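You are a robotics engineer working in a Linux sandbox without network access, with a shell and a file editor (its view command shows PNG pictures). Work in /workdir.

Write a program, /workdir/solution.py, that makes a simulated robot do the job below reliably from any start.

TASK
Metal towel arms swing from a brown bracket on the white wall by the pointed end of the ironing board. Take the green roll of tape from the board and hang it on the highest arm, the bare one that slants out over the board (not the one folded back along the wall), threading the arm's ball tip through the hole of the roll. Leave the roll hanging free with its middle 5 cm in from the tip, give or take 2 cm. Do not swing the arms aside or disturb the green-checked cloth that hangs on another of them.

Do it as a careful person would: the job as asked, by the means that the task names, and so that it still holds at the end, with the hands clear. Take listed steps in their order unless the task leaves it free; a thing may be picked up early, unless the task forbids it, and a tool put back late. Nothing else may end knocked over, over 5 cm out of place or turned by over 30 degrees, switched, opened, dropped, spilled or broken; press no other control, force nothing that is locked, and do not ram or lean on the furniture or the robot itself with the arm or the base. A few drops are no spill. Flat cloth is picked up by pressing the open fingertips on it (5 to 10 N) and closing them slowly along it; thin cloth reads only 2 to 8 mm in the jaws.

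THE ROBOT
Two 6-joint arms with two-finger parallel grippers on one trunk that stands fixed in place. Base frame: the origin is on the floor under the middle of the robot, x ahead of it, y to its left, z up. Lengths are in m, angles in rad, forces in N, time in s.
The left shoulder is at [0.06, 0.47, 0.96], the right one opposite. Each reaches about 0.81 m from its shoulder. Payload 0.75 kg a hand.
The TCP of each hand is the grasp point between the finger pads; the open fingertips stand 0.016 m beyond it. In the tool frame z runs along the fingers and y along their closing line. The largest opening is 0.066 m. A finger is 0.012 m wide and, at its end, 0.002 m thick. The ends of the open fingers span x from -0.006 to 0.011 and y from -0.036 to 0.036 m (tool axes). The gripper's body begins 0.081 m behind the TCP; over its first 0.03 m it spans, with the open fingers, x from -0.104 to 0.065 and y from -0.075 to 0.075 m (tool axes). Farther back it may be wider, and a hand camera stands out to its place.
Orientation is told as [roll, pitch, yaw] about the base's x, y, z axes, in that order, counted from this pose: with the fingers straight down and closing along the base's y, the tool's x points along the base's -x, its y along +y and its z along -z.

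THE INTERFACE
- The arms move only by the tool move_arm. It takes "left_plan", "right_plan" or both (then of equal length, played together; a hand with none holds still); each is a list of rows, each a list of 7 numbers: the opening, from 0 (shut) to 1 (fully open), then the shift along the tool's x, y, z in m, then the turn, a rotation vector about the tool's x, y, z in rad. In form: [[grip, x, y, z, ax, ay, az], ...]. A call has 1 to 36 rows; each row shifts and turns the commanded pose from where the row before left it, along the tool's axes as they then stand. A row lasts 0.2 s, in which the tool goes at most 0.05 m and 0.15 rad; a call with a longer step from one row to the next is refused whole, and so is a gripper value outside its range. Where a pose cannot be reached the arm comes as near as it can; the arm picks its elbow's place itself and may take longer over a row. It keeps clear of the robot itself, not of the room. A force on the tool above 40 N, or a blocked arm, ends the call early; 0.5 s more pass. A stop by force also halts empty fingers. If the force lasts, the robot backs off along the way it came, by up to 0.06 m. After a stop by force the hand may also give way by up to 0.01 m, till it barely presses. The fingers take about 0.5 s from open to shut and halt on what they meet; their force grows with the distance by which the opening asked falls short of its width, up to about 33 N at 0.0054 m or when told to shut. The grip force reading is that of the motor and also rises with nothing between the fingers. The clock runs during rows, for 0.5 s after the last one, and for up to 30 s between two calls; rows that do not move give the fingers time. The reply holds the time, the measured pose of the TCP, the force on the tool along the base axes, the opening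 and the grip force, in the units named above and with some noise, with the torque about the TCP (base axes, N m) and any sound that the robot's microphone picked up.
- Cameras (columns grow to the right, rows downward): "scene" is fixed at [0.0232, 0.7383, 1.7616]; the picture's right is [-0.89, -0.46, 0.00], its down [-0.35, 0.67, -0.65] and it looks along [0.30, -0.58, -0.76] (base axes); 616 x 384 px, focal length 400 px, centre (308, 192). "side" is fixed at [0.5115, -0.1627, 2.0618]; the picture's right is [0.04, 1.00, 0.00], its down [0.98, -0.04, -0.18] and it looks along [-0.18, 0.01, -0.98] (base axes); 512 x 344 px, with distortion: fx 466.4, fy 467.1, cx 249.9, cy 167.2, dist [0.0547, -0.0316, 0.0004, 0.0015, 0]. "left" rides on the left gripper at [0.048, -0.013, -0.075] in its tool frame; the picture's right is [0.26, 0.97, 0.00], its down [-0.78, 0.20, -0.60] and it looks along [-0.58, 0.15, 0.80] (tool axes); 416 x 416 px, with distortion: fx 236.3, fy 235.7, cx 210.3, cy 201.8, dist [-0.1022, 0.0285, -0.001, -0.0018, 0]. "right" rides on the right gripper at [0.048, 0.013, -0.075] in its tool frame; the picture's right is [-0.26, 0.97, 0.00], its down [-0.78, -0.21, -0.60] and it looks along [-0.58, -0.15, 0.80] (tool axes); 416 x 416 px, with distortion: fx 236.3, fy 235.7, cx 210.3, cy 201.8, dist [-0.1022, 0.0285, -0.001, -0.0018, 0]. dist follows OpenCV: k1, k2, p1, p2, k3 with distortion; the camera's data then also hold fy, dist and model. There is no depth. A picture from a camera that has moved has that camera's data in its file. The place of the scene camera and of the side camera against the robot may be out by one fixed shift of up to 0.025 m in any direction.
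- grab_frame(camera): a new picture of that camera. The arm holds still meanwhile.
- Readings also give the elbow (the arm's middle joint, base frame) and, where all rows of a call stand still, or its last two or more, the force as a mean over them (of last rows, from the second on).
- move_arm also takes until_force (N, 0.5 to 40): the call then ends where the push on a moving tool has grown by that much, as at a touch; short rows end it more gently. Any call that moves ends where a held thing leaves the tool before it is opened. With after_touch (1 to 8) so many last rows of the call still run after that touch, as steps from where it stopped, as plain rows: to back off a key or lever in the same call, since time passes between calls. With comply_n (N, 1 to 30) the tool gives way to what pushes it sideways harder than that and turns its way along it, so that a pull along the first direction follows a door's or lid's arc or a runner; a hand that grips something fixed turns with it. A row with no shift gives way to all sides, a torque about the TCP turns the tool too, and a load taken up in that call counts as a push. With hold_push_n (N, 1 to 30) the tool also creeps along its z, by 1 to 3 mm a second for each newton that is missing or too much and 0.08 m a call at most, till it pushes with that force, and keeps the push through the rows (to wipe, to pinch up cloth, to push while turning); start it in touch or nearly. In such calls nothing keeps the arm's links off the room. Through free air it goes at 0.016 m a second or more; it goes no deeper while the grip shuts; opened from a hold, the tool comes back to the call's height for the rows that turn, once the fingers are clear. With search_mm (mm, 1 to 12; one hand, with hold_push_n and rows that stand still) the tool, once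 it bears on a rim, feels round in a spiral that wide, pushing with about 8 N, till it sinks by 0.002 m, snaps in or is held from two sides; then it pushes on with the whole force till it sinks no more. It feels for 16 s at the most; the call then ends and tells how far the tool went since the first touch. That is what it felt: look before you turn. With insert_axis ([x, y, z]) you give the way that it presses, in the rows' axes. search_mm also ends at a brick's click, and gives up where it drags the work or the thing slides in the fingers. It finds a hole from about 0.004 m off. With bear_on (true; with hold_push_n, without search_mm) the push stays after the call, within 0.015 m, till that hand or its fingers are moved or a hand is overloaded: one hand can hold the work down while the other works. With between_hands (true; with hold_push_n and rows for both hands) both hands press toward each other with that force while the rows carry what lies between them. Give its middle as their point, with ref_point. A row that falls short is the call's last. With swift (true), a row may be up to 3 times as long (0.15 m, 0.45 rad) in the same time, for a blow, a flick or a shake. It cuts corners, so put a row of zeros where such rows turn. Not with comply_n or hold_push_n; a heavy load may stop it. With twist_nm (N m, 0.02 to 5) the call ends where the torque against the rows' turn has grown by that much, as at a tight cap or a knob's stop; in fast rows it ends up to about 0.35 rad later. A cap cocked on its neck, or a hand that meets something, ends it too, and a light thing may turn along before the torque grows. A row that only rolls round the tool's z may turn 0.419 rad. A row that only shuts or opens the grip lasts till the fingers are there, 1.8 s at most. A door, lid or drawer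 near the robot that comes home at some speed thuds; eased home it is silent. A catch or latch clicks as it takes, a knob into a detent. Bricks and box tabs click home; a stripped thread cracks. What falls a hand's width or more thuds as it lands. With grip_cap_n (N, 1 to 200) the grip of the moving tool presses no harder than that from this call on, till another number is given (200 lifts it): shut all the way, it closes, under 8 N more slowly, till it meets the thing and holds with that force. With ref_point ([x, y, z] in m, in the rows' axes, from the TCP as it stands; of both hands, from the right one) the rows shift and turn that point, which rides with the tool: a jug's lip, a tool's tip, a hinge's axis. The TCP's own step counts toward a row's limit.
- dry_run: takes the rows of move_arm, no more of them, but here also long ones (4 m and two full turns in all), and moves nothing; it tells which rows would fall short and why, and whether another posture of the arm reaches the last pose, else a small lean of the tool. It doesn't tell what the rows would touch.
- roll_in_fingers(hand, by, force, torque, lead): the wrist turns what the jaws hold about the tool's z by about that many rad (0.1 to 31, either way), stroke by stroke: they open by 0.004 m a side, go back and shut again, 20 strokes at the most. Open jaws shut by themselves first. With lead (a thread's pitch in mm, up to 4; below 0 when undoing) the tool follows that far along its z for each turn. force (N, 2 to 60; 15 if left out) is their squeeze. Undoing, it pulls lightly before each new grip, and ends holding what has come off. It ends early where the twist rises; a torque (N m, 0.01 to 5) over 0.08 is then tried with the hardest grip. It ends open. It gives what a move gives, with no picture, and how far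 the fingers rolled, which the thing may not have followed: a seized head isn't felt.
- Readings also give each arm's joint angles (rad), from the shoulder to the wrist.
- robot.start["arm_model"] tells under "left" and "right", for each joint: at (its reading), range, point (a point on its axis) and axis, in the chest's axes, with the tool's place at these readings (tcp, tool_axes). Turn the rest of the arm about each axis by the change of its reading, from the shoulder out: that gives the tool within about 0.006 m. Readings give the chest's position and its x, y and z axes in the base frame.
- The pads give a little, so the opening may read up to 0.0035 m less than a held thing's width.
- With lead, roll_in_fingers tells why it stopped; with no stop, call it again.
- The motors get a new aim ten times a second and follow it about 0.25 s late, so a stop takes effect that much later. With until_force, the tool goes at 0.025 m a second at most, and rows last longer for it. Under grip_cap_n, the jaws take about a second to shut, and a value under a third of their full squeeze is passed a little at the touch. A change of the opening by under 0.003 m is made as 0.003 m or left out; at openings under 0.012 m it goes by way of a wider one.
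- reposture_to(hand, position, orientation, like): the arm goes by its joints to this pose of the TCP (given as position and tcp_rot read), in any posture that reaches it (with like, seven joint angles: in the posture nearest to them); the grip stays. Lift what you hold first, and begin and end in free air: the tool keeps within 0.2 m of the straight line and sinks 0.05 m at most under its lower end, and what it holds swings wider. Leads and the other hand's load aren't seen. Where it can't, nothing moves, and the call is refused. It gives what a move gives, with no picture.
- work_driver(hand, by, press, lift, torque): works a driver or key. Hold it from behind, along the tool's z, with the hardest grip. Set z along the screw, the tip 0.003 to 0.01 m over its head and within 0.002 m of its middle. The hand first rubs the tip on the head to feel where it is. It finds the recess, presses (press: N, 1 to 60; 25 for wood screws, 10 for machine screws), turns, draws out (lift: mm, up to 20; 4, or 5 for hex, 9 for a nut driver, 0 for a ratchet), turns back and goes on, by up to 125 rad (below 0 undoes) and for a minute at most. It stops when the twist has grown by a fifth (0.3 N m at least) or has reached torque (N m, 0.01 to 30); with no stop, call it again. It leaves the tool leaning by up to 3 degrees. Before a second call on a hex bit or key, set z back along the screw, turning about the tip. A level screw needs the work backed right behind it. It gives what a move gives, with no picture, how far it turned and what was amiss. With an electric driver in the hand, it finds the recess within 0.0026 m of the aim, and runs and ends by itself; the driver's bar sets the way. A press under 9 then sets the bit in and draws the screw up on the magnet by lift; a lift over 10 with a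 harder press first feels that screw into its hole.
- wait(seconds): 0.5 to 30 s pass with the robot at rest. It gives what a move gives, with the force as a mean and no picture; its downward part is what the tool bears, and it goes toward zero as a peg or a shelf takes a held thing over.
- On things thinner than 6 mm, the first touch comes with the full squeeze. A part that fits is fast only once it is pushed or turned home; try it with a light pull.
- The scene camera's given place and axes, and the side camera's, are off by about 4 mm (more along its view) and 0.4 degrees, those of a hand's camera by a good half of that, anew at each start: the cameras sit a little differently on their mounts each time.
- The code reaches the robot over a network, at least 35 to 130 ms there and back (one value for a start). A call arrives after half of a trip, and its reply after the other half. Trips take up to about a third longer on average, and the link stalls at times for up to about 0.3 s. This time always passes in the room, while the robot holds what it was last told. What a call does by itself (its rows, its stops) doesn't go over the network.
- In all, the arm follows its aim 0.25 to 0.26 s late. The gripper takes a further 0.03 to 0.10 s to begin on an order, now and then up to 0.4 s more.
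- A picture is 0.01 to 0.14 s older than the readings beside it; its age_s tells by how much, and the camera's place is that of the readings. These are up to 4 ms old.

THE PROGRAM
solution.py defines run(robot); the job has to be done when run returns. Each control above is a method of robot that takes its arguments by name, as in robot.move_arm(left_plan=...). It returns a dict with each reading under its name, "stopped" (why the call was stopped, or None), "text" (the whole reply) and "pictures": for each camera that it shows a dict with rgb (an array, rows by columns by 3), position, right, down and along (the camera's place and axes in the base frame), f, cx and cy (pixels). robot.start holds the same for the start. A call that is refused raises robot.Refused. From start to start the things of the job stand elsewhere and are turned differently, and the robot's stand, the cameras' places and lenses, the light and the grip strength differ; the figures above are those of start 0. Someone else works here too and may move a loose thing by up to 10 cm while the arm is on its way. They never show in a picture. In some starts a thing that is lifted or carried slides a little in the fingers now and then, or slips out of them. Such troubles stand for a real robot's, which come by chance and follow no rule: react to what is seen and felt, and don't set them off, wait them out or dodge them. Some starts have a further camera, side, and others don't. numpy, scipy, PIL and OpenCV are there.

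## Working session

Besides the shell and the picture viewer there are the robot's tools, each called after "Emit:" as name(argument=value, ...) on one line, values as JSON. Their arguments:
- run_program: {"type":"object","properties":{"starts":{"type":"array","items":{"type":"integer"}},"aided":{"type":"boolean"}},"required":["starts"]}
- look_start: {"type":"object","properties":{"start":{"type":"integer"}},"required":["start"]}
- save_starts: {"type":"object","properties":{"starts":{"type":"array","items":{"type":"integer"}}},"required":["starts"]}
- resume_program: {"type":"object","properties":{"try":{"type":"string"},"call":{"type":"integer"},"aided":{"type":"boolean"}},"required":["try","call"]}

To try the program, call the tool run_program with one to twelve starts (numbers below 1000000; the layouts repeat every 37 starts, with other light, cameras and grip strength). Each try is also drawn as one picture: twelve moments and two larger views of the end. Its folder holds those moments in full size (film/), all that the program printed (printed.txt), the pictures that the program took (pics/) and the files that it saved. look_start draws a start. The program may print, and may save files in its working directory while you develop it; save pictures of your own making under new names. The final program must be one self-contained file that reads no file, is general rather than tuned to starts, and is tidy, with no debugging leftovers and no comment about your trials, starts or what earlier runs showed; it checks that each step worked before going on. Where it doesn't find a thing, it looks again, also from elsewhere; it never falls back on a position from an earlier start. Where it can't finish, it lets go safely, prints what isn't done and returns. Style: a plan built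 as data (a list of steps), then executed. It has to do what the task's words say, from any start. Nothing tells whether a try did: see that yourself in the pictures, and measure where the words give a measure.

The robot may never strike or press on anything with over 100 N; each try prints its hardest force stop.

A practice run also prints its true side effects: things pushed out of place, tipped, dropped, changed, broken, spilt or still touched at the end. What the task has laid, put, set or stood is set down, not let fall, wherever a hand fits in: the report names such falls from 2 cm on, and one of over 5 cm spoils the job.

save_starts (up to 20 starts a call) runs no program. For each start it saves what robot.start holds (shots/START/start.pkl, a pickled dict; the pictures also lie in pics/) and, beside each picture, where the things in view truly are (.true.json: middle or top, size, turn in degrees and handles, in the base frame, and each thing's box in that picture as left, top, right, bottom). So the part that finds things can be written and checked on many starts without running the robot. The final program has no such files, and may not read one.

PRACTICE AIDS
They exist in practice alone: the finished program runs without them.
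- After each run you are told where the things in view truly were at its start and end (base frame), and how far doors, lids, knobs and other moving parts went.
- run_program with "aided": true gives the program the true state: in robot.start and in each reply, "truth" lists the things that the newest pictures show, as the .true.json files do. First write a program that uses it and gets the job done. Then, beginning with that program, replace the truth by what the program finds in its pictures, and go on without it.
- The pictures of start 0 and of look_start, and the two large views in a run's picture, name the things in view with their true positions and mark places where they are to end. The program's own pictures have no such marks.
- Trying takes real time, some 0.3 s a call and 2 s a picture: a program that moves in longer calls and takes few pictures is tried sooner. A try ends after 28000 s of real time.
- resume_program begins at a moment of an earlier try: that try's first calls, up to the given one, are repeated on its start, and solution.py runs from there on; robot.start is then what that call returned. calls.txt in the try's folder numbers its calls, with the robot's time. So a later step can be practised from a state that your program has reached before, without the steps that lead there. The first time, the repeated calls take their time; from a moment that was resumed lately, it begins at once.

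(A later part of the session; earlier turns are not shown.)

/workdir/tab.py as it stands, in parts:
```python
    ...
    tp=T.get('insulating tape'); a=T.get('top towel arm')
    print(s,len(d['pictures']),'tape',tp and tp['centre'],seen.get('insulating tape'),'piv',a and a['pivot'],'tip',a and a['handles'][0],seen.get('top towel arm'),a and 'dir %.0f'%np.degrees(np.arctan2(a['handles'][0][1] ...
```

View /workdir/m_scene0.png

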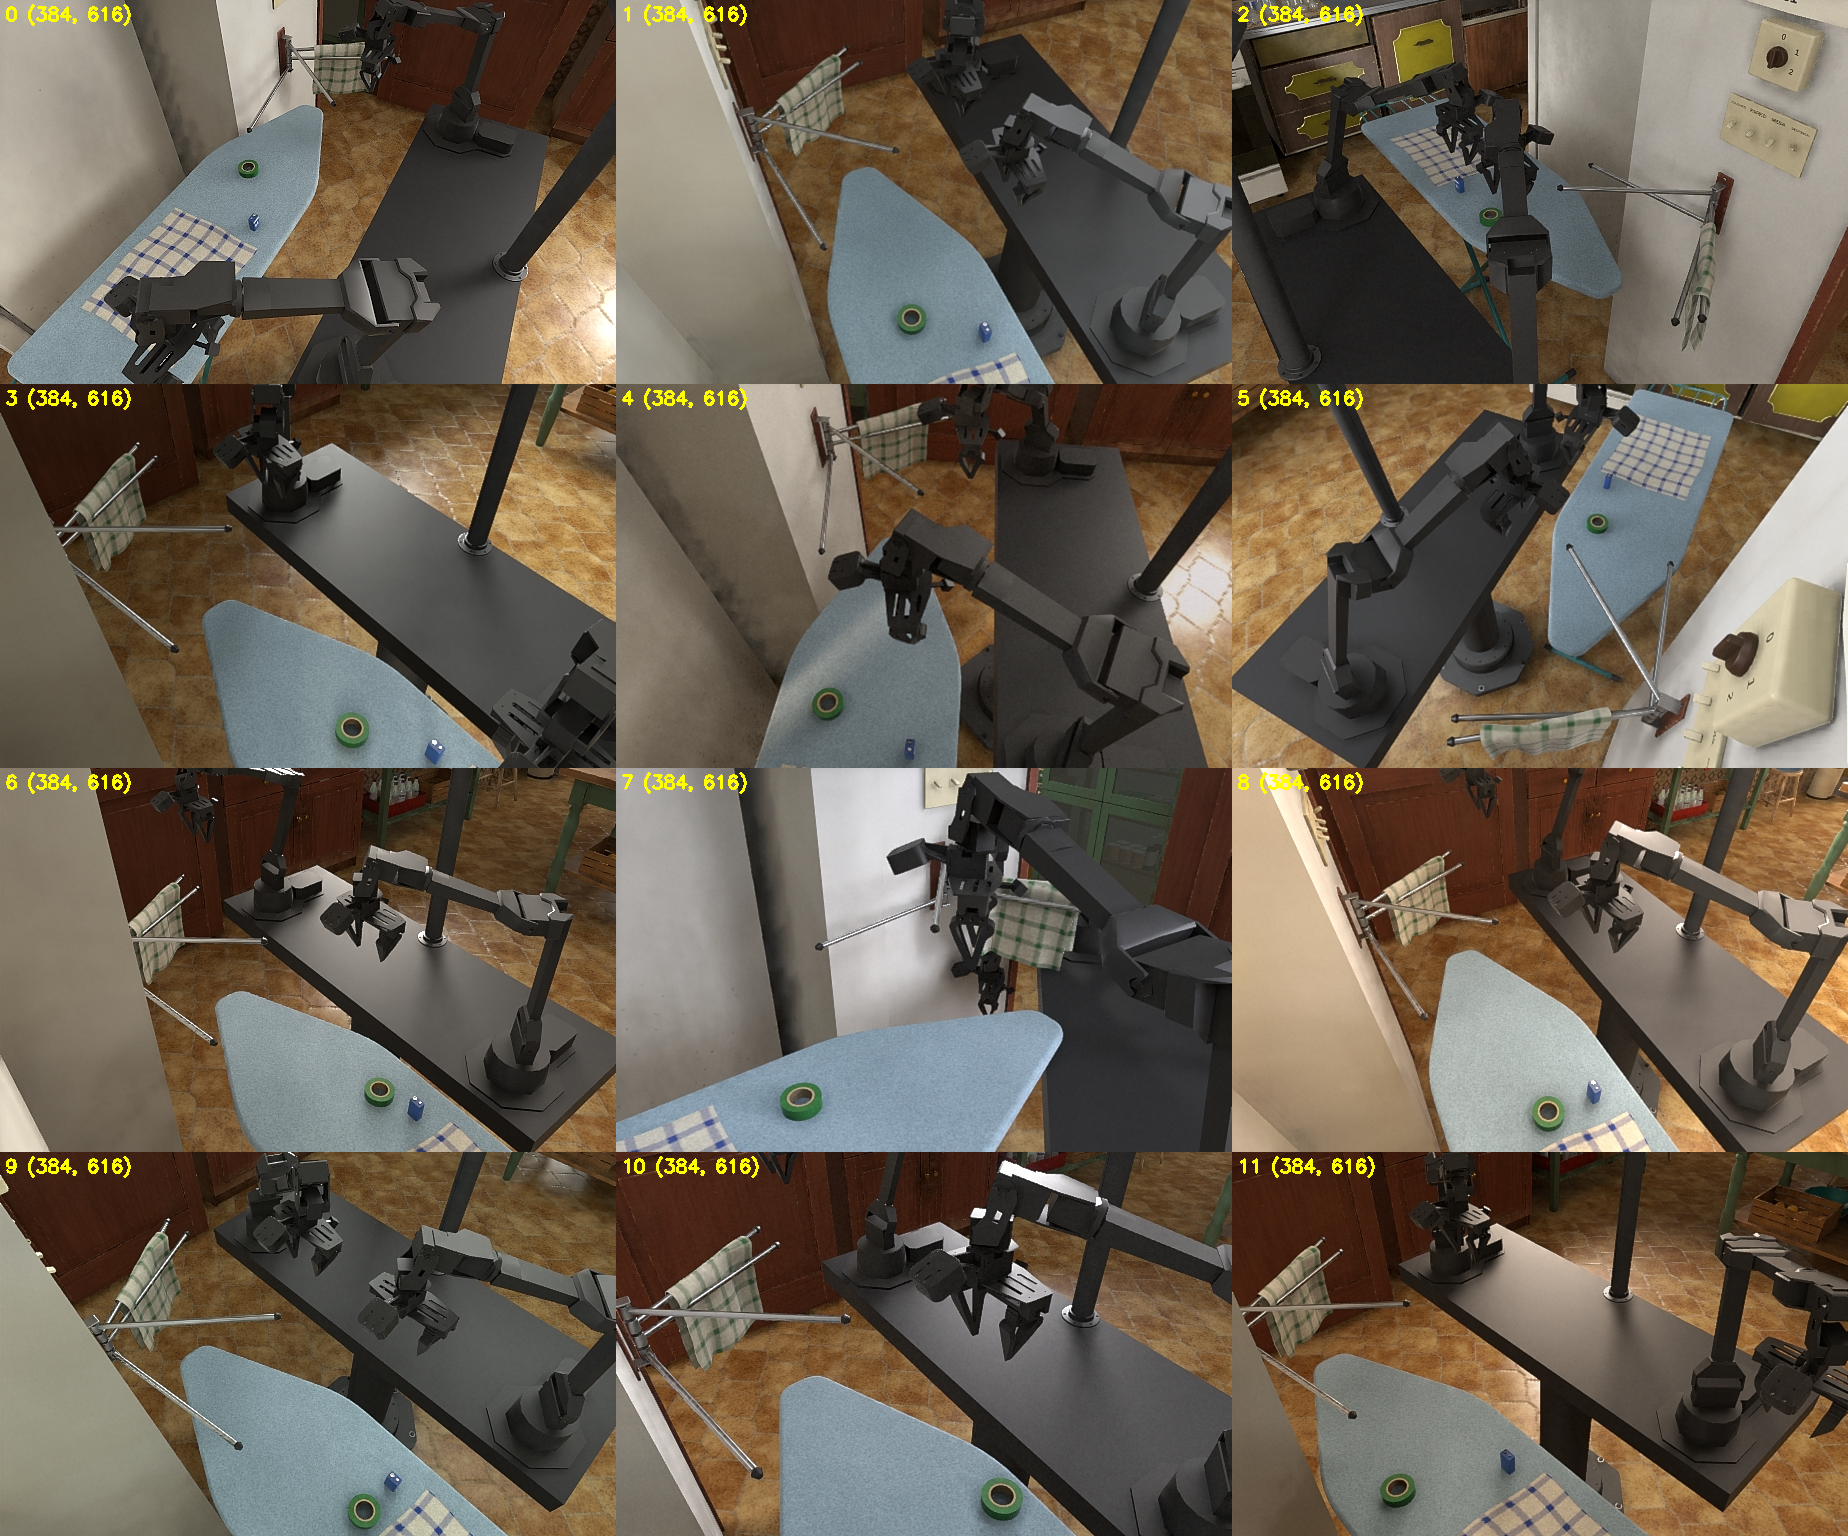

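View /workdir/m_side0.png

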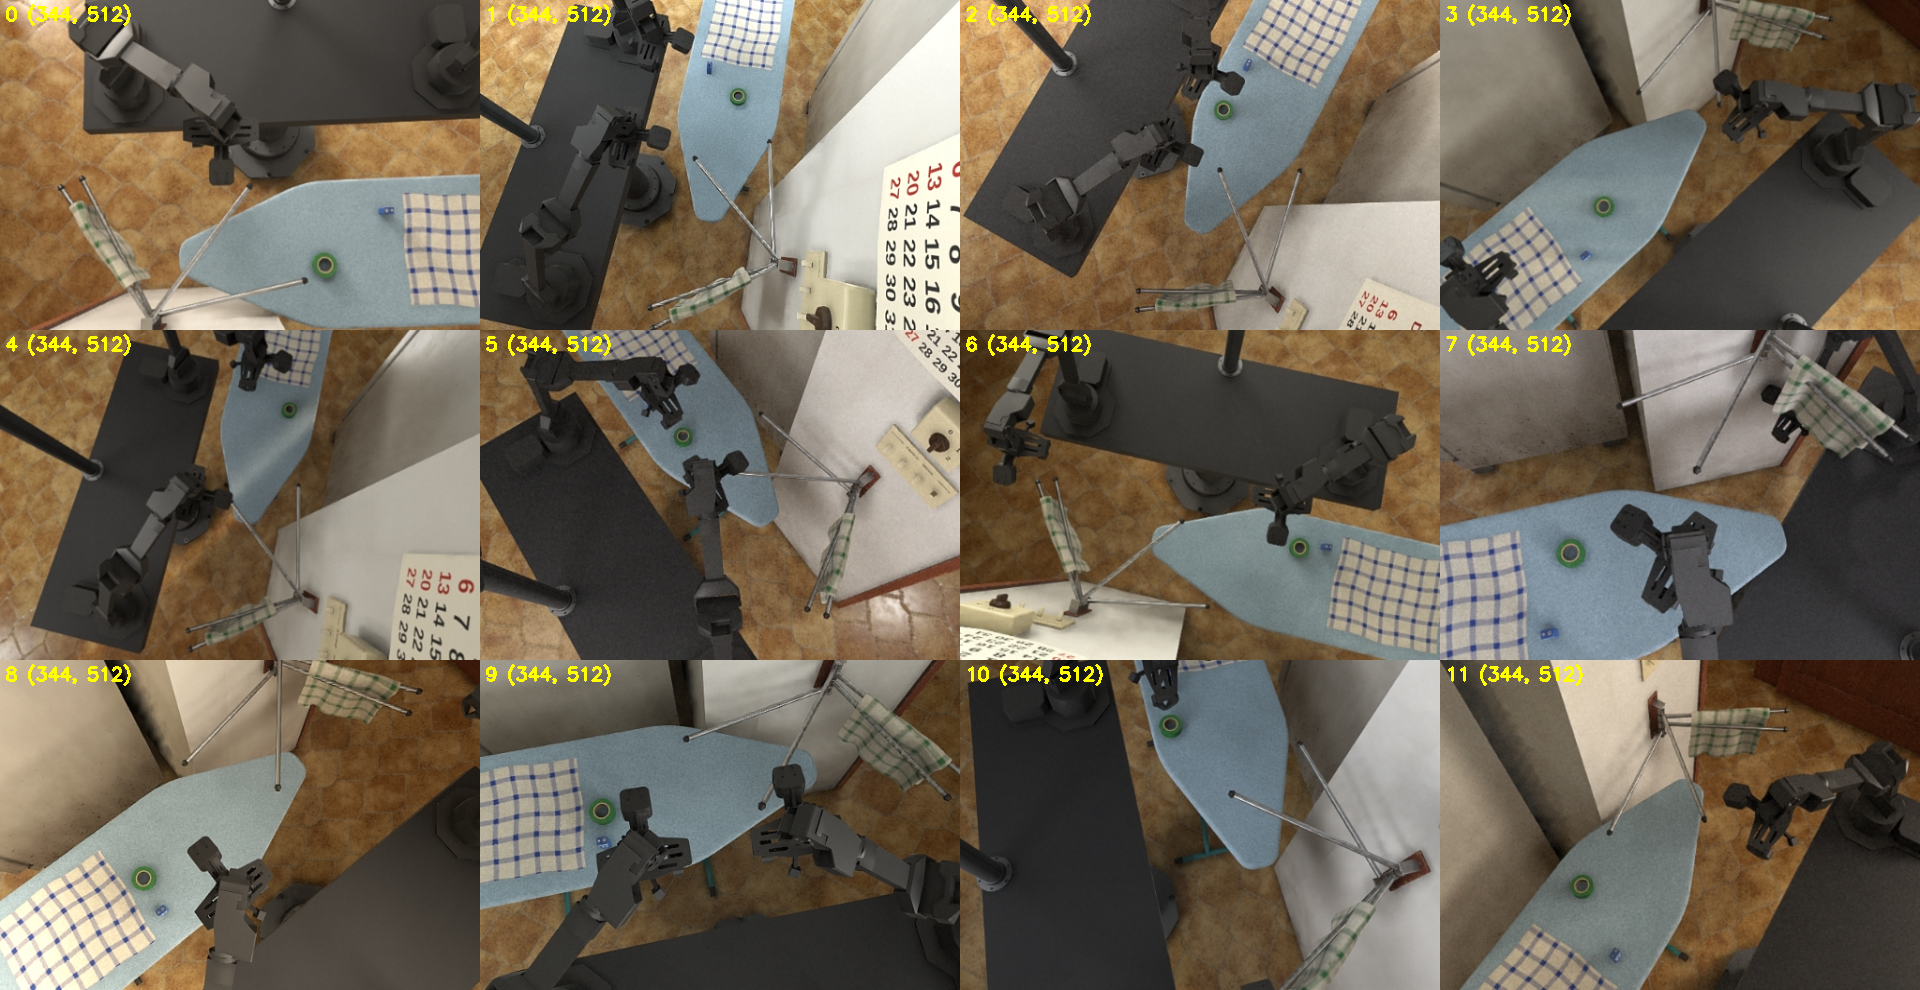

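```bash
cd /workdir; python3 - <<'E'
import pickle,numpy as np,cv2
for cam,name,nc in (('scene','m_scene',4),('side','m_side',4)):
    ims=[]
    for s in range(12,40):
        d=pickle.load(open(f'/workdir/shots/{s}/start.pkl','rb'))
        p=d['pictures'].get(cam)
        im=cv2.resize(p['rgb'][:,:,::-1],(462,288) if cam=='scene' else (420,282),interpolation=cv2.INTER_AREA).copy()
        cv2.putText(im,f"{s}",(5,20),0,0.6,(0,255,255),2)
        ims.append(im)
    cv2.imwrite(f'/workdir/{name}1.png',np.vstack([np.hstack(ims[i:i+nc]) for i in range(0,28,nc)]))
for s in range(40):
    d=pickle.load(open(f'/workdir/shots/{s}/start.pkl','rb'))
    p=d['pictures']
    print(s,p['scene']['position'].round(2),p['scene']['f'],p['side']['position'].round(2),p['side']['f'],p['left']['f'],p['left']['cx'],p['left']['cy'],p['left']['rgb'].shape,p['left']['dist'][0],d['left_tcp_rot'],d['right_tcp_rot'])
E
```

```text
0 [0.02 0.74 1.76] 399.7 [ 0.51 -0.16  2.06] 466.4 236.3 210.3 201.8 (416, 416, 3) -0.1022 [-0.018, 0.023, 0.0] [-0.009, 0.007, 0.0]
1 [0.7  0.74 1.93] 527.5 [ 0.54 -0.26  1.88] 313.7 236.3 210.3 201.8 (416, 416, 3) -0.1022 [0.007, 0.007, 0.0] [-0.01, 0.005, 0.002]
2 [-0.22 -0.88  1.81] 527.5 [ 0.43 -0.22  2.25] 446.2 236.3 210.3 201.8 (416, 416, 3) -0.1022 [0.009, 0.005, -0.002] [-0.011, 0.005, 0.0]
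3 [0.8  0.49 1.77] 527.5 [0.16 0.14 2.05] 405.2 236.3 210.3 201.8 (416, 416, 3) -0.1022 [0.002, 0.009, 0.002] [-0.007, 0.007, 0.002]
4 [0.31 0.68 1.71] 421.3 [ 0.44 -0.19  1.96] 301.3 236.3 210.3 201.8 (416, 416, 3) -0.1022 [0.003, 0.007, 0.0] [-0.007, 0.004, 0.0]
5 [ 0.56 -0.51  1.73] 381.6 [ 0.1  -0.38  2.19] 466.4 236.3 210.3 201.8 (416, 416, 3) -0.1022 [0.007, 0.007, -0.001] [-0.011, 0.005, 0.0]
6 [0.92 0.81 1.76] 527.5 [0.49 0.03 2.31] 466.4 236.3 210.3 201.8 (416, 416, 3) -0.1022 [0.006, 0.007, -0.002] [-0.002, 0.009, 0.0]
7 [0.27 0.79 1.45] 516.6 [0.26 0.26 1.86] 466.4 236.3 210.3 201.8 (416, 416, 3) -0.1022 [0.009, 0.005, -0.002] [-0.003, 0.011, -0.001]
8 [0.65 0.65 1.6 ] 382.7 [0.26 0.22 1.95] 421.7 236.3 210.3 201.8 (416, 416, 3) -0.1022 [0.005, 0.005, 0.0] [0.002, 0.007, -0.002]
9 [0.73 0.41 1.73] 424.5 [0.16 0.12 1.92] 466.4 236.3 210.3 201.8 (416, 416, 3) -0.1022 [0.009, 0.007, 0.0] [-0.009, 0.007, 0.002]
10 [0.65 0.56 1.54] 494.5 [ 0.21 -0.38  1.89] 452.4 236.3 210.3 201.8 (416, 416, 3) -0.1022 [0.007, 0.005, -0.002] [0.0, 0.009, -0.003]
11 [0.87 0.78 1.71] 527.5 [0.22 0.39 2.03] 466.4 236.3 210.3 201.8 (416, 416, 3) -0.1022 [-0.021, 0.021, 0.0] [-0.013, 0.007, 0.0]
12 [0.44 0.47 1.64] 527.5 [ 0.5  -0.24  1.85] 301.4 236.3 210.3 201.8 (416, 416, 3) -0.1022 [0.009, 0.005, 0.0] [-0.011, 0.005, 0.0]
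13 [0.61 0.36 1.72] 527.5 [ 0.42 -0.18  1.9 ] 289.9 236.3 210.3 201.8 (416, 416, 3) -0.1022 [0.007, 0.004, 0.0] [-0.011, 0.005, 0.002]
14 [0.79 0.87 1.56] 527.5 [0.61 0.34 1.99] 399.5 236.3 210.3 201.8 (416, 416, 3) -0.1022 [-0.023, 0.019, 0.003] [-0.01, 0.004, 0.002]
15 [-0.11  0.47  1.71] 527.5 [ 0.57 -0.15  1.98] 298.0 236.3 210.3 201.8 (416, 416, 3) -0.1022 [0.007, 0.007, 0.0] [0.002, 0.005, 0.004]
16 [0.8  0.43 1.52] 527.5 [-0.09  0.14  2.17] 466.4 236.3 210.3 201.8 (416, 416, 3) -0.1022 [0.009, 0.005, -0.002] [-0.009, 0.007, 0.002]
17 [0.81 0.46 1.6 ] 443.1 [ 0.47 -0.11  1.94] 347.6 236.3 210.3 201.8 (416, 416, 3) -0.1022 [0.005, 0.007, -0.002] [0.0, 0.009, 0.002]
18 [1.16 0.29 1.55] 464.7 [0.65 0.16 2.01] 377.6 236.3 210.3 201.8 (416, 416, 3) -0.1022 [-0.017, 0.019, 0.0] [-0.01, 0.005, 0.001]
19 [0.88 0.58 1.9 ] 527.5 [0.01 0.12 1.87] 415.6 236.3 210.3 201.8 (416, 416, 3) -0.1022 [0.009, 0.007, 0.0] [-0.01, 0.005, 0.002]
20 [0.94 0.82 1.71] 527.5 [ 0.63 -0.04  1.92] 466.4 236.3 210.3 201.8 (416, 416, 3) -0.1022 [0.007, 0.009, -0.002] [-0.002, 0.009, 0.0]
21 [-0.17 -0.67  2.03] 527.5 [ 0.65 -0.34  1.86] 302.3 236.3 210.3 201.8 (416, 416, 3) -0.1022 [0.012, 0.007, -0.002] [-0.009, 0.004, -0.002]
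22 [0.68 0.45 1.7 ] 459.4 [ 0.59 -0.1   1.9 ] 390.8 236.3 210.3 201.8 (416, 416, 3) -0.1022 [0.007, 0.009, -0.002] [-0.013, 0.006, 0.002]
23 [0.69 0.36 1.72] 504.5 [0.19 0.19 2.21] 466.4 236.3 210.3 201.8 (416, 416, 3) -0.1022 [0.01, 0.005, 0.0] [-0.007, 0.005, 0.0]
24 [0.93 0.63 1.76] 527.5 [ 0.53 -0.19  2.24] 466.4 236.3 210.3 201.8 (416, 416, 3) -0.1022 [0.007, 0.004, 0.0] [-0.011, 0.005, 0.002]
25 [0.66 0.5  1.66] 489.9 [0.21 0.19 1.91] 347.7 236.3 210.3 201.8 (416, 416, 3) -0.1022 [0.011, 0.007, -0.002] [-0.01, 0.007, 0.002]
26 [0.79 0.38 1.68] 423.8 [0.23 0.2  1.88] 466.4 236.3 210.3 201.8 (416, 416, 3) -0.1022 [0.008, 0.007, 0.0] [-0.012, 0.005, 0.002]
27 [0.87 0.7  1.9 ] 527.5 [ 0.47 -0.14  2.27] 437.1 236.3 210.3 201.8 (416, 416, 3) -0.1022 [0.009, 0.007, 0.0] [-0.011, 0.007, 0.002]
28 [0.79 0.55 1.5 ] 524.4 [ 0.29 -0.27  1.94] 440.0 236.3 210.3 201.8 (416, 416, 3) -0.1022 [0.007, 0.005, 0.0] [-0.002, 0.007, 0.004]
29 [ 0.09 -0.78  1.5 ] 521.6 [ 0.48 -0.17  1.92] 271.5 236.3 210.3 201.8 (416, 416, 3) -0.1022 [0.011, 0.007, -0.002] [-0.01, 0.005, 0.0]
30 [0.76 0.63 1.99] 527.5 [ 0.16 -0.34  2.19] 466.4 236.3 210.3 201.8 (416, 416, 3) -0.1022 [0.007, 0.005, 0.0] [-0.011, 0.007, 0.002]
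31 [0.73 0.4  1.71] 527.5 [ 0.25 -0.27  1.86] 466.4 236.3 210.3 201.8 (416, 416, 3) -0.1022 [0.007, 0.004, 0.0] [-0.011, 0.005, 0.003]
32 [0.75 0.8  1.73] 527.5 [0.51 0.19 1.84] 466.4 236.3 210.3 201.8 (416, 416, 3) -0.1022 [0.007, 0.007, -0.002] [-0.011, 0.007, 0.002]
33 [0.06 0.88 1.67] 412.1 [0.28 0.29 2.06] 466.4 236.3 210.3 201.8 (416, 416, 3) -0.1022 [-0.021, 0.017, 0.002] [-0.012, 0.007, 0.002]
34 [0.3  0.81 1.84] 527.5 [0.07 0.12 2.06] 466.4 236.3 210.3 201.8 (416, 416, 3) -0.1022 [-0.021, 0.017, 0.0] [-0.002, 0.007, 0.003]
35 [-0.11 -0.97  1.81] 527.5 [ 0.25 -0.38  1.91] 375.8 236.3 210.3 201.8 (416, 416, 3) -0.1022 [0.005, 0.006, -0.002] [0.0, 0.009, -0.002]
36 [0.3  0.75 1.88] 527.5 [0.3  0.18 2.11] 417.2 236.3 210.3 201.8 (416, 416, 3) -0.1022 [-0.018, 0.021, 0.002] [-0.01, 0.005, 0.003]
37 [0.34 0.28 1.74] 527.5 [ 0.52 -0.09  2.22] 466.4 236.3 210.3 201.8 (416, 416, 3) -0.1022 [0.011, 0.005, 0.0] [-0.008, 0.005, 0.0]
38 [0.66 0.49 1.68] 439.5 [ 0.32 -0.18  2.27] 466.4 236.3 210.3 201.8 (416, 416, 3) -0.1022 [0.009, 0.007, 0.0] [-0.011, 0.007, 0.002]
39 [0.65 0.28 1.71] 527.5 [ 0.61 -0.29  1.84] 317.2 236.3 210.3 201.8 (416, 416, 3) -0.1022 [0.009, 0.005, -0.002] [-0.01, 0.005, 0.002]
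```

View /workdir/m_scene1.png

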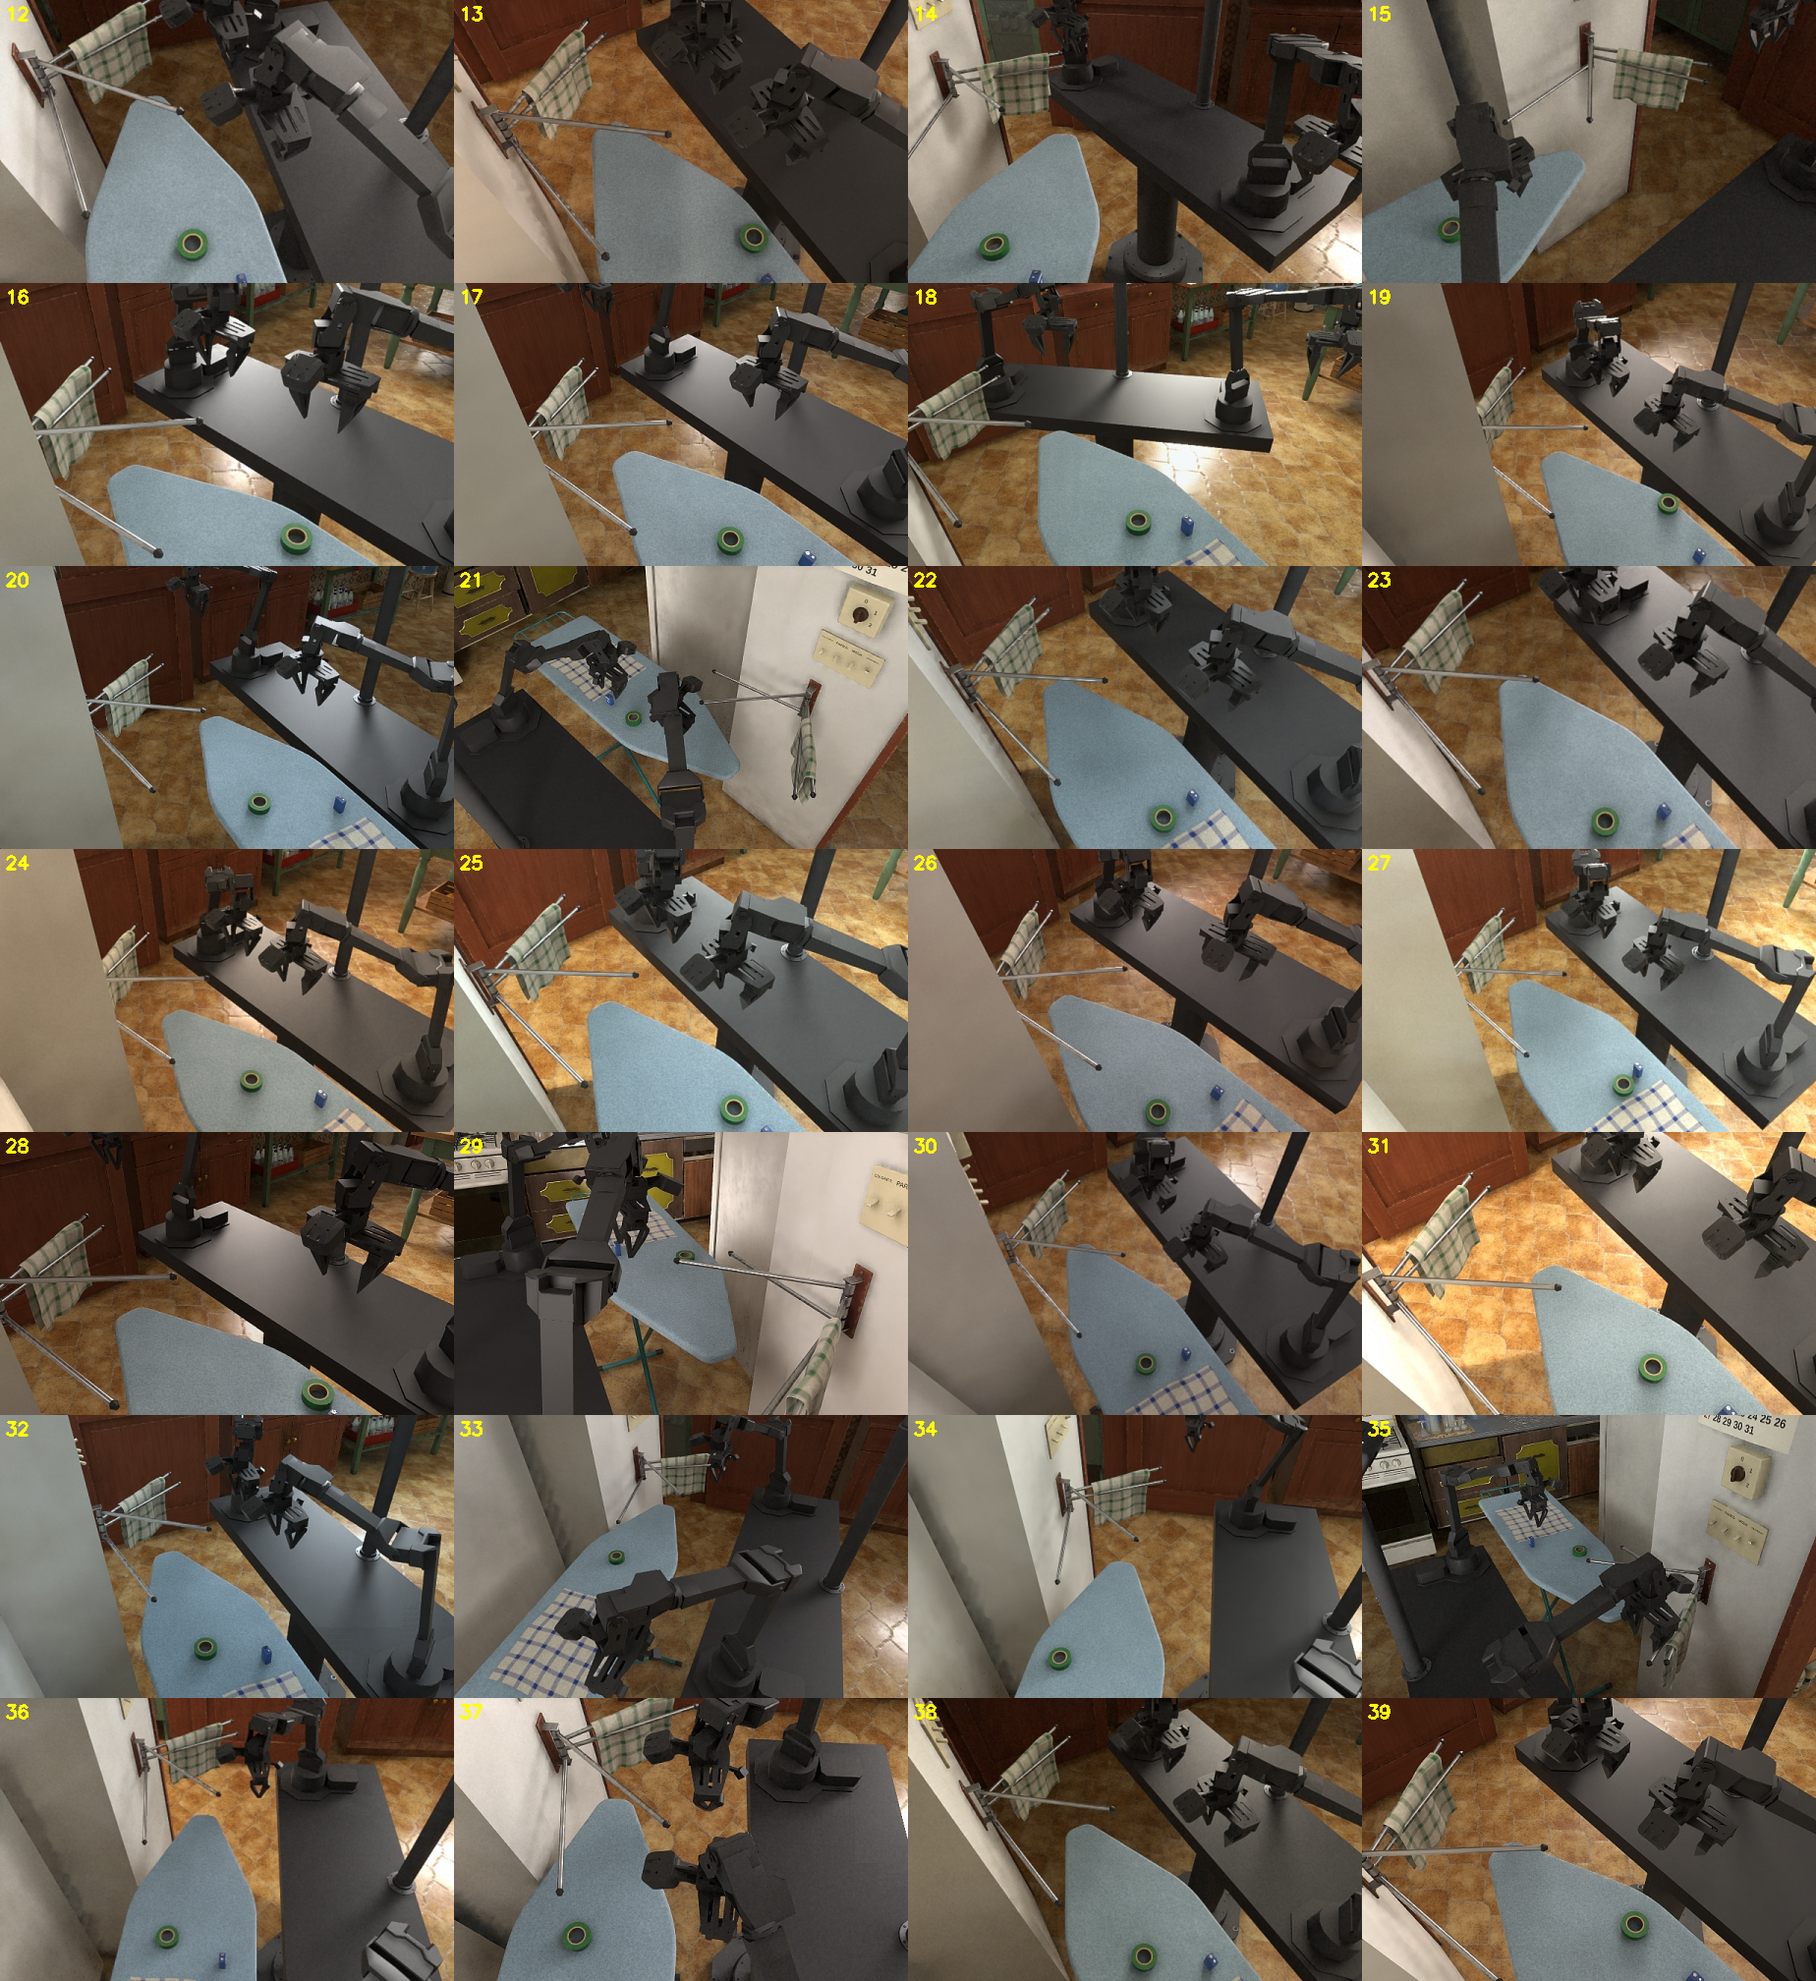

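```bash
mkdir -p /workdir/dev; cd /workdir; cat > dev/kin.py <<'E'
import numpy as np
from scipy.spatial.transform import Rotation as Rot
DOWN=np.diag([-1.,1.,-1.])
def rx(a): return Rot.from_rotvec([a,0,0]).as_matrix()
def ry(a): return Rot.from_rotvec([0,a,0]).as_matrix()
def rz(a): return Rot.from_rotvec([0,0,a]).as_matrix()
def rpy2R(r): return Rot.from_euler('xyz',r).as_matrix()@DOWN
def R2rpy(R): return Rot.from_matrix(R@DOWN).as_euler('xyz')
L1,L2,L3,OFF=0.3059,0.3,0.2,0.197
def sh(h): return np.array([0.06,0.47 if h=='left' else -0.47,0.96])
def fk(h,q):
    s=-1 if h=='left' else 1
    A=rz(s*q[0]); e=sh(h)+A@ry(q[1]+OFF)@[0,0,L1]
    F=A@ry(q[1]+q[3]); w=e+F[:,2]*L2
    R=F@rz(s*q[4])@ry(q[5])@rz(s*q[6])
    return w+R[:,2]*L3,R
def ik(h,p,R,flip=False):
    s=-1 if h=='left' else 1
    w=p-R[:,2]*L3-sh(h); d=np.linalg.norm(w)
    if d>L1+L2: return None
    a=np.arctan2(w[1],w[0]); t=np.arctan2(np.hypot(w[0],w[1]),w[2])
    u=t-np.arccos((L1*L1+d*d-L2*L2)/(2*L1*d)); f=t+np.arccos((L2*L2+d*d-L1*L1)/(2*L2*d))
    M=(rz(a)@ry(f)).T@R
    g=-1 if flip else 1
    return np.array([s*a,u-OFF,0,f-u+OFF,s*np.arctan2(g*M[1,2],g*M[0,2]),g*np.arccos(np.clip(M[2,2],-1,1)),s*np.arctan2(g*M[2,1],-g*M[2,0])])
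E
cat > dev/probe_head.py <<'E'
import pickle
LOG=[]
class Rig:
    def __init__(s,robot):
        s.r=robot; s.last=robot.start; s.grip={'left':1.,'right':1.}; LOG.append(('start',{},robot.start))
    def call(s,name,**k):
        o=getattr(s.r,name)(**k); LOG.append((name,k,o))
        if 'left_position' in o: s.last=o
        return o
    def pose(s,h): return np.array(s.last[h+'_position']),rpy2R(s.last[h+'_tcp_rot'])
    def rows(s,h,poses):
        out=[]
        for (p0,R0),(p1,R1) in zip(poses,poses[1:]):
            out.append([s.grip[h],*map(float,R0.T@(p1-p0)),*map(float,Rot.from_matrix(R0.T@R1).as_rotvec())])
        return out
    def go(s,h,p,R,step=0.03,tag='',**k):
        p0,R0=s.pose(h); rv=Rot.from_matrix(R0.T@R).as_rotvec()
        n=int(max(np.linalg.norm(p-p0)/step,np.linalg.norm(rv)/0.1))+1
        rows=s.rows(h,[(p0+(p-p0)*t,R0@Rot.from_rotvec(rv*t).as_matrix()) for t in np.linspace(0,1,n+1)])
        for i in range(0,n,36): o=s.call('move_arm',**{h+'_plan':rows[i:i+36]},**k)
        p1,R1=s.pose(h)
        print(tag,h,'t',o['t'],'err mm',np.round((p1-p)*1000,1),'deg',np.degrees(Rot.from_matrix(R1@R.T).as_rotvec()).round(1),'q',o[h+'_joint angles'],'F',o[h+'_wrist_force'],'w',o[h+'_gripper_width'],o['stopped'],list(o.get('pictures',{})))
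        return o
    def save(s): pickle.dump(LOG,open('log.pkl','wb'))
def truth(o,name):
    t=o['truth']
    if isinstance(t,dict): t=t.get('things',t)
    return [x for x in t if x['name']==name][0]
E
cat > dev/p1.py <<'E'
def run(robot):
    g=Rig(robot)
    try:
        print(type(robot.start['truth']))
        c=np.array(truth(robot.start,'insulating tape')['centre']); a=truth(robot.start,'top towel arm')
        tip=np.array(a['handles'][0]); d=np.array(a['pivot'])-tip; d/=np.linalg.norm(d)
        h='left'
        az=np.arctan2(*(c-sh(h))[1::-1]); R=rz(az)@DOWN
        o=g.call('move_arm',left_plan=[[1,0,0,0,0,0,0]]); print(o['text'])
        for dz in (0.15,0.15,0.15,0.08,0.08,0.04,0.04):
            g.go(h,c+[0,0,dz],R,tag='dz%g'%dz); g.call('grab_frame',camera=h)
        for i in range(4):
            p,R1=g.pose(h); g.go(h,p+R[:,1]*0.002,R1,tag='small')
        for i in range(4):
            p,R1=g.pose(h); g.go(h,p-R[:,1]*0.002,R1,tag='small')
        o=g.call('grab_frame',camera=h); print(o['text'])
        o=g.call('dry_run',left_plan=[[1,0,0,-0.1,0,0,0],[1,-0.5,0,0,0,0,0]]); print(o)
        o=g.call('grab_frame',camera='scene');o=g.call('grab_frame',camera='side')
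        g.go(h,c+[0,0,0.2],R,tag='up')
        Rt=np.column_stack([[0,0,-1],np.cross(d,[0,0,-1]),d])
        g.go(h,tip-d*0.2,Rt,tag='pre');g.call('grab_frame',camera=h)
        for s in (0.2,0.12,0.12,0.06,0.06):
            g.go(h,tip-d*s,Rt,tag='pre');g.call('grab_frame',camera=h)
        o=g.call('grab_frame',camera='scene');o=g.call('grab_frame',camera='side')
    finally:
        g.save()
E
cat dev/kin.py dev/probe_head.py dev/p1.py > solution.py
cd dev; python3 - <<'E'
from kin import *
import pickle
for s in (0,7,14):
    d=pickle.load(open(f'../shots/{s}/start.pkl','rb'))
    for h in ('left','right'):
        q=d[h+'_joint angles']; p,R=fk(h,q); print(p-d[h+'_position'],R2rpy(R)-d[h+'_tcp_rot'],(ik(h,p,R)-q).round(4),q)
E
```

```text
[-9.45842239e-06  9.32293637e-05 -2.80980214e-04] [ 1.37599826e-03  3.62493379e-05 -1.91490202e-04] [-0.  0.  0. -0.  0.  0. -0.] [-0.625, -0.253, 0.0, 1.592, 0.0, 1.831, -0.625]
[ 0.00029529 -0.00017522  0.00010379] [ 0.00111954 -0.00020204  0.00097321] [ 0. -0.  0. -0.  0.  0.  0.] [0.86, 0.052, 0.0, 1.229, 0.0, 1.871, 0.859]
[ 3.76574769e-04 -8.65813684e-05 -8.80737185e-04] [-2.88237668e-04  2.36438193e-03  3.20787204e-05] [ 0.  0.  0.  0.  0. -0.  0.] [0.871, 0.154, 0.0, 1.1, 0.0, 1.899, 0.869]
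[ 2.02280020e-04  3.52455012e-05 -7.47057168e-04] [-0.00032791  0.00095762 -0.00101572] [ 0.      0.      0.      0.     -3.1416  0.038  -3.1416] [0.248, 0.756, 0.0, 2.417, 0.014, -0.019, 0.236]
[ 0.00061453  0.00058545 -0.00020231] [ 0.00076877  0.00025164 -0.00121401] [ 0. -0.  0.  0. -0. -0.  0.] [-0.859, -0.251, 0.0, 1.595, 0.0, 1.827, -0.857]
[ 0.00050158  0.00013589 -0.00034374] [0.00184447 0.00068893 0.00098088] [ 0. -0.  0.  0. -0.  0.  0.] [1.052, 0.375, 0.0, 0.771, 0.0, 2.005, 1.049]
```

Emit:
run_program(starts=[1], aided=true)

```text
start 1: the program ran to its end; ended at 26 s after 42 calls; force stops 0; side effects: none; picture: runs/003_start1/film.png
truly, at the start (base frame, m): insulating tape middle [0.528, 0.279, 0.889], turned 12.0 degrees; pot cloth middle [0.556, -0.384, 0.952], its own corners [[0.639, -0.302, 0.864], [0.463, -0.432, 0.85], [0.47, -0.462, 0.873], [0.651, -0.327, 0.857]], 14% lying open; block battery middle [0.4, 0.37, 0.904], turned -90.0 degrees; top towel arm middle [0.594, -0.165, 1.07], turned to 42.0 degrees (shut 0.0, open 122.0); second towel arm middle [0.575, -0.347, 1.01], turned to 110.0 degrees (shut 0.0, open 122.0); third towel arm middle [0.585, -0.363, 1.04], turned to 117.0 degrees (shut 0.0, open 122.0); lowest towel arm middle [0.691, -0.109, 0.98], turned to 2.0 degrees (shut 0.0, open 122.0)
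truly, at the end (base frame, m): insulating tape middle [0.528, 0.279, 0.889], turned 12.0 degrees; pot cloth middle [0.556, -0.384, 0.952], its own corners [[0.639, -0.302, 0.864], [0.463, -0.432, 0.85], [0.47, -0.462, 0.873], [0.651, -0.327, 0.857]], 14% lying open; top towel arm middle [0.594, -0.165, 1.07], turned to 42.0 degrees (shut 0.0, open 122.0); lowest towel arm middle [0.691, -0.109, 0.98], turned to 2.0 degrees (shut 0.0, open 122.0); second towel arm middle [0.575, -0.347, 1.01], turned to 110.0 degrees (shut 0.0, open 122.0); third towel arm middle [0.585, -0.363, 1.04], turned to 117.0 degrees (shut 0.0, open 122.0); pendant lamp switch middle [0.732, -0.258, 1.245], turned to 50.0 degrees (shut 50.0, open 0.0); block battery middle [0.4, 0.37, 0.904], turned -90.0 degrees; wall lamp switch middle [0.732, -0.306, 1.245], turned to 50.0 degrees (shut 50.0, open 0.0)
truly, parts that move: top towel arm turns from 0 (shut) to 122 (open) degrees: 42 at the start, 42 to 42 on the way, 42 at the end; second towel arm turns from 0 (shut) to 122 (open) degrees: 110 at the start, 110 to 110 on the way, 110 at the end; third towel arm turns from 0 (shut) to 122 (open) degrees: 117 at the start, 117 to 117 on the way, 117 at the end; lowest towel arm turns from 0 (shut) to 122 (open) degrees: 2 at the start, 2 to 2 on the way, 2 at the end; pendant lamp switch turns from 50 (shut) to 0 (open) degrees: 50 at the start, 50 to 50 on the way, 50 at the end; wall lamp switch turns from 50 (shut) to 0 (open) degrees: 50 at the start, 50 to 50 on the way, 50 at the end
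lock battery', 'centre': [0.4, 0.37, 0.904], 'size': [0.026, 0.018, 0.048], 'yaw': -90.0, 'tilt': 0, 'foot_top_z': [0.879, 0.928]}, {'name': 'ironing board', 'centre': [0.5, 0.44, 0.439], 'size': [1.251, 0.38, 0.881], 'yaw': -90.0, 'tilt': 0, 'foot_top_z': [-0.002, 0.879], 'handles': [[0.314, 0.44, 0.864]]}, {'name': 'tray cloth', 'centre': [0.5, 0.589, 0.88], 'corners': [[0.636, 0.417, 0.88], [0.637, 0.758, 0.88], [0.355, 0.767, 0.88], [0.354, 0.425, 0.88]], 'top_z': 0.881, 'own_corners': [[0.355, 0.767, 0.88], [0.354, 0.425, 0.88], [0.636, 0.417, 0.88], [0.637, 0.758, 0.88]], 'lies_open': 1.0}, {'name': 'top towel arm', 'centre': [0.594, -0.165, 1.07], 'handles': [[0.474, -0.064, 1.07]], 'moves': 'turns', 'axis': [0.0, 0.0, 1.0], 'pivot': [0.719, -0.27, 1.07], 'now': 42.0, 'shut_open': [0.0, 122.0]}, {'name': 'lowest towel arm', 'centre': [0.691, -0.109, 0.98], 'handles': [[0.663, 0.045, 0.98]], 'moves': 'turns', 'axis': [0.0, 0.0, 1.0], 'pivot': [0.719, -0.27, 0.98], 'now': 2.0, 'shut_open': [0.0, 122.0]}, {'name': 'second towel arm', 'centre': [0.575, -0.347, 1.01], 'handles': [[0.436, -0.42, 1.01]], 'moves': 'turns', 'axis': [0.0, 0.0, 1.0], 'pivot': [0.719, -0.27, 1.01], 'now': 110.0, 'shut_open': [0.0, 122.0]}, {'name': 'third towel arm', 'centre': [0.585, -0.363, 1.04], 'handles': [[0.457, -0.454, 1.04]], 'moves': 'turns', 'axis': [0.0, 0.0, 1.0], 'pivot': [0.719, -0.27, 1.04], 'now': 117.0, 'shut_open': [0.0, 122.0]}], 'pictures': {}}
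up left t 17.0 err mm [-0.1 -0.9  2.1] deg [-0.1 -0.3  0.1] q [0.389, 0.712, 0.0, 0.365, 0.0, 2.061, 0.002] F [-19.7, 9.2, -10.9] w 0.0661 None []
pre left t 20.9 err mm [1.7 0.8 1.7] deg [ 0.3 -0.1  0.4] q [1.196, 0.012, 0.0, 2.232, -2.416, 0.813, 2.59] F [2.2, -1.9, 6.6] w 0.0661 None []
pre left t 21.7 err mm [-0.9 -0.8  0.2] deg [-0.2 -0.4 -0.1] q [1.201, 0.017, 0.0, 2.238, -2.433, 0.829, 2.611] F [0.8, -2.1, 6.6] w 0.0661 None []
pre left t 22.9 err mm [-5.2  2.1 -4.8] deg [ 0.6  0.1 -0.5] q [1.1, 0.208, 0.0, 1.983, -2.515, 0.712, 2.637] F [-7.6, 11.7, 0.5] w 0.0661 None []
pre left t 23.7 err mm [ 0.1 -0.4 -0.7] deg [ 0.1  0.2 -0.2] q [1.093, 0.215, 0.0, 1.958, -2.51, 0.7, 2.632] F [-8.0, 12.6, -0.7] w 0.0661 None []
pre left t 24.7 err mm [ 0.9  1.1 -1.7] deg [-0.1  0.2  0.1] q [1.038, 0.372, 0.0, 1.717, -2.513, 0.611, 2.609] F [-8.8, 12.9, -0.5] w 0.0661 None []
pre left t 25.5 err mm [ 2.3 -0.9 -1.1] deg [-0.   0.   0.2] q [1.038, 0.379, 0.0, 1.707, -2.513, 0.607, 2.602] F [-7.3, 11.9, 2.0] w 0.0661 None []
```

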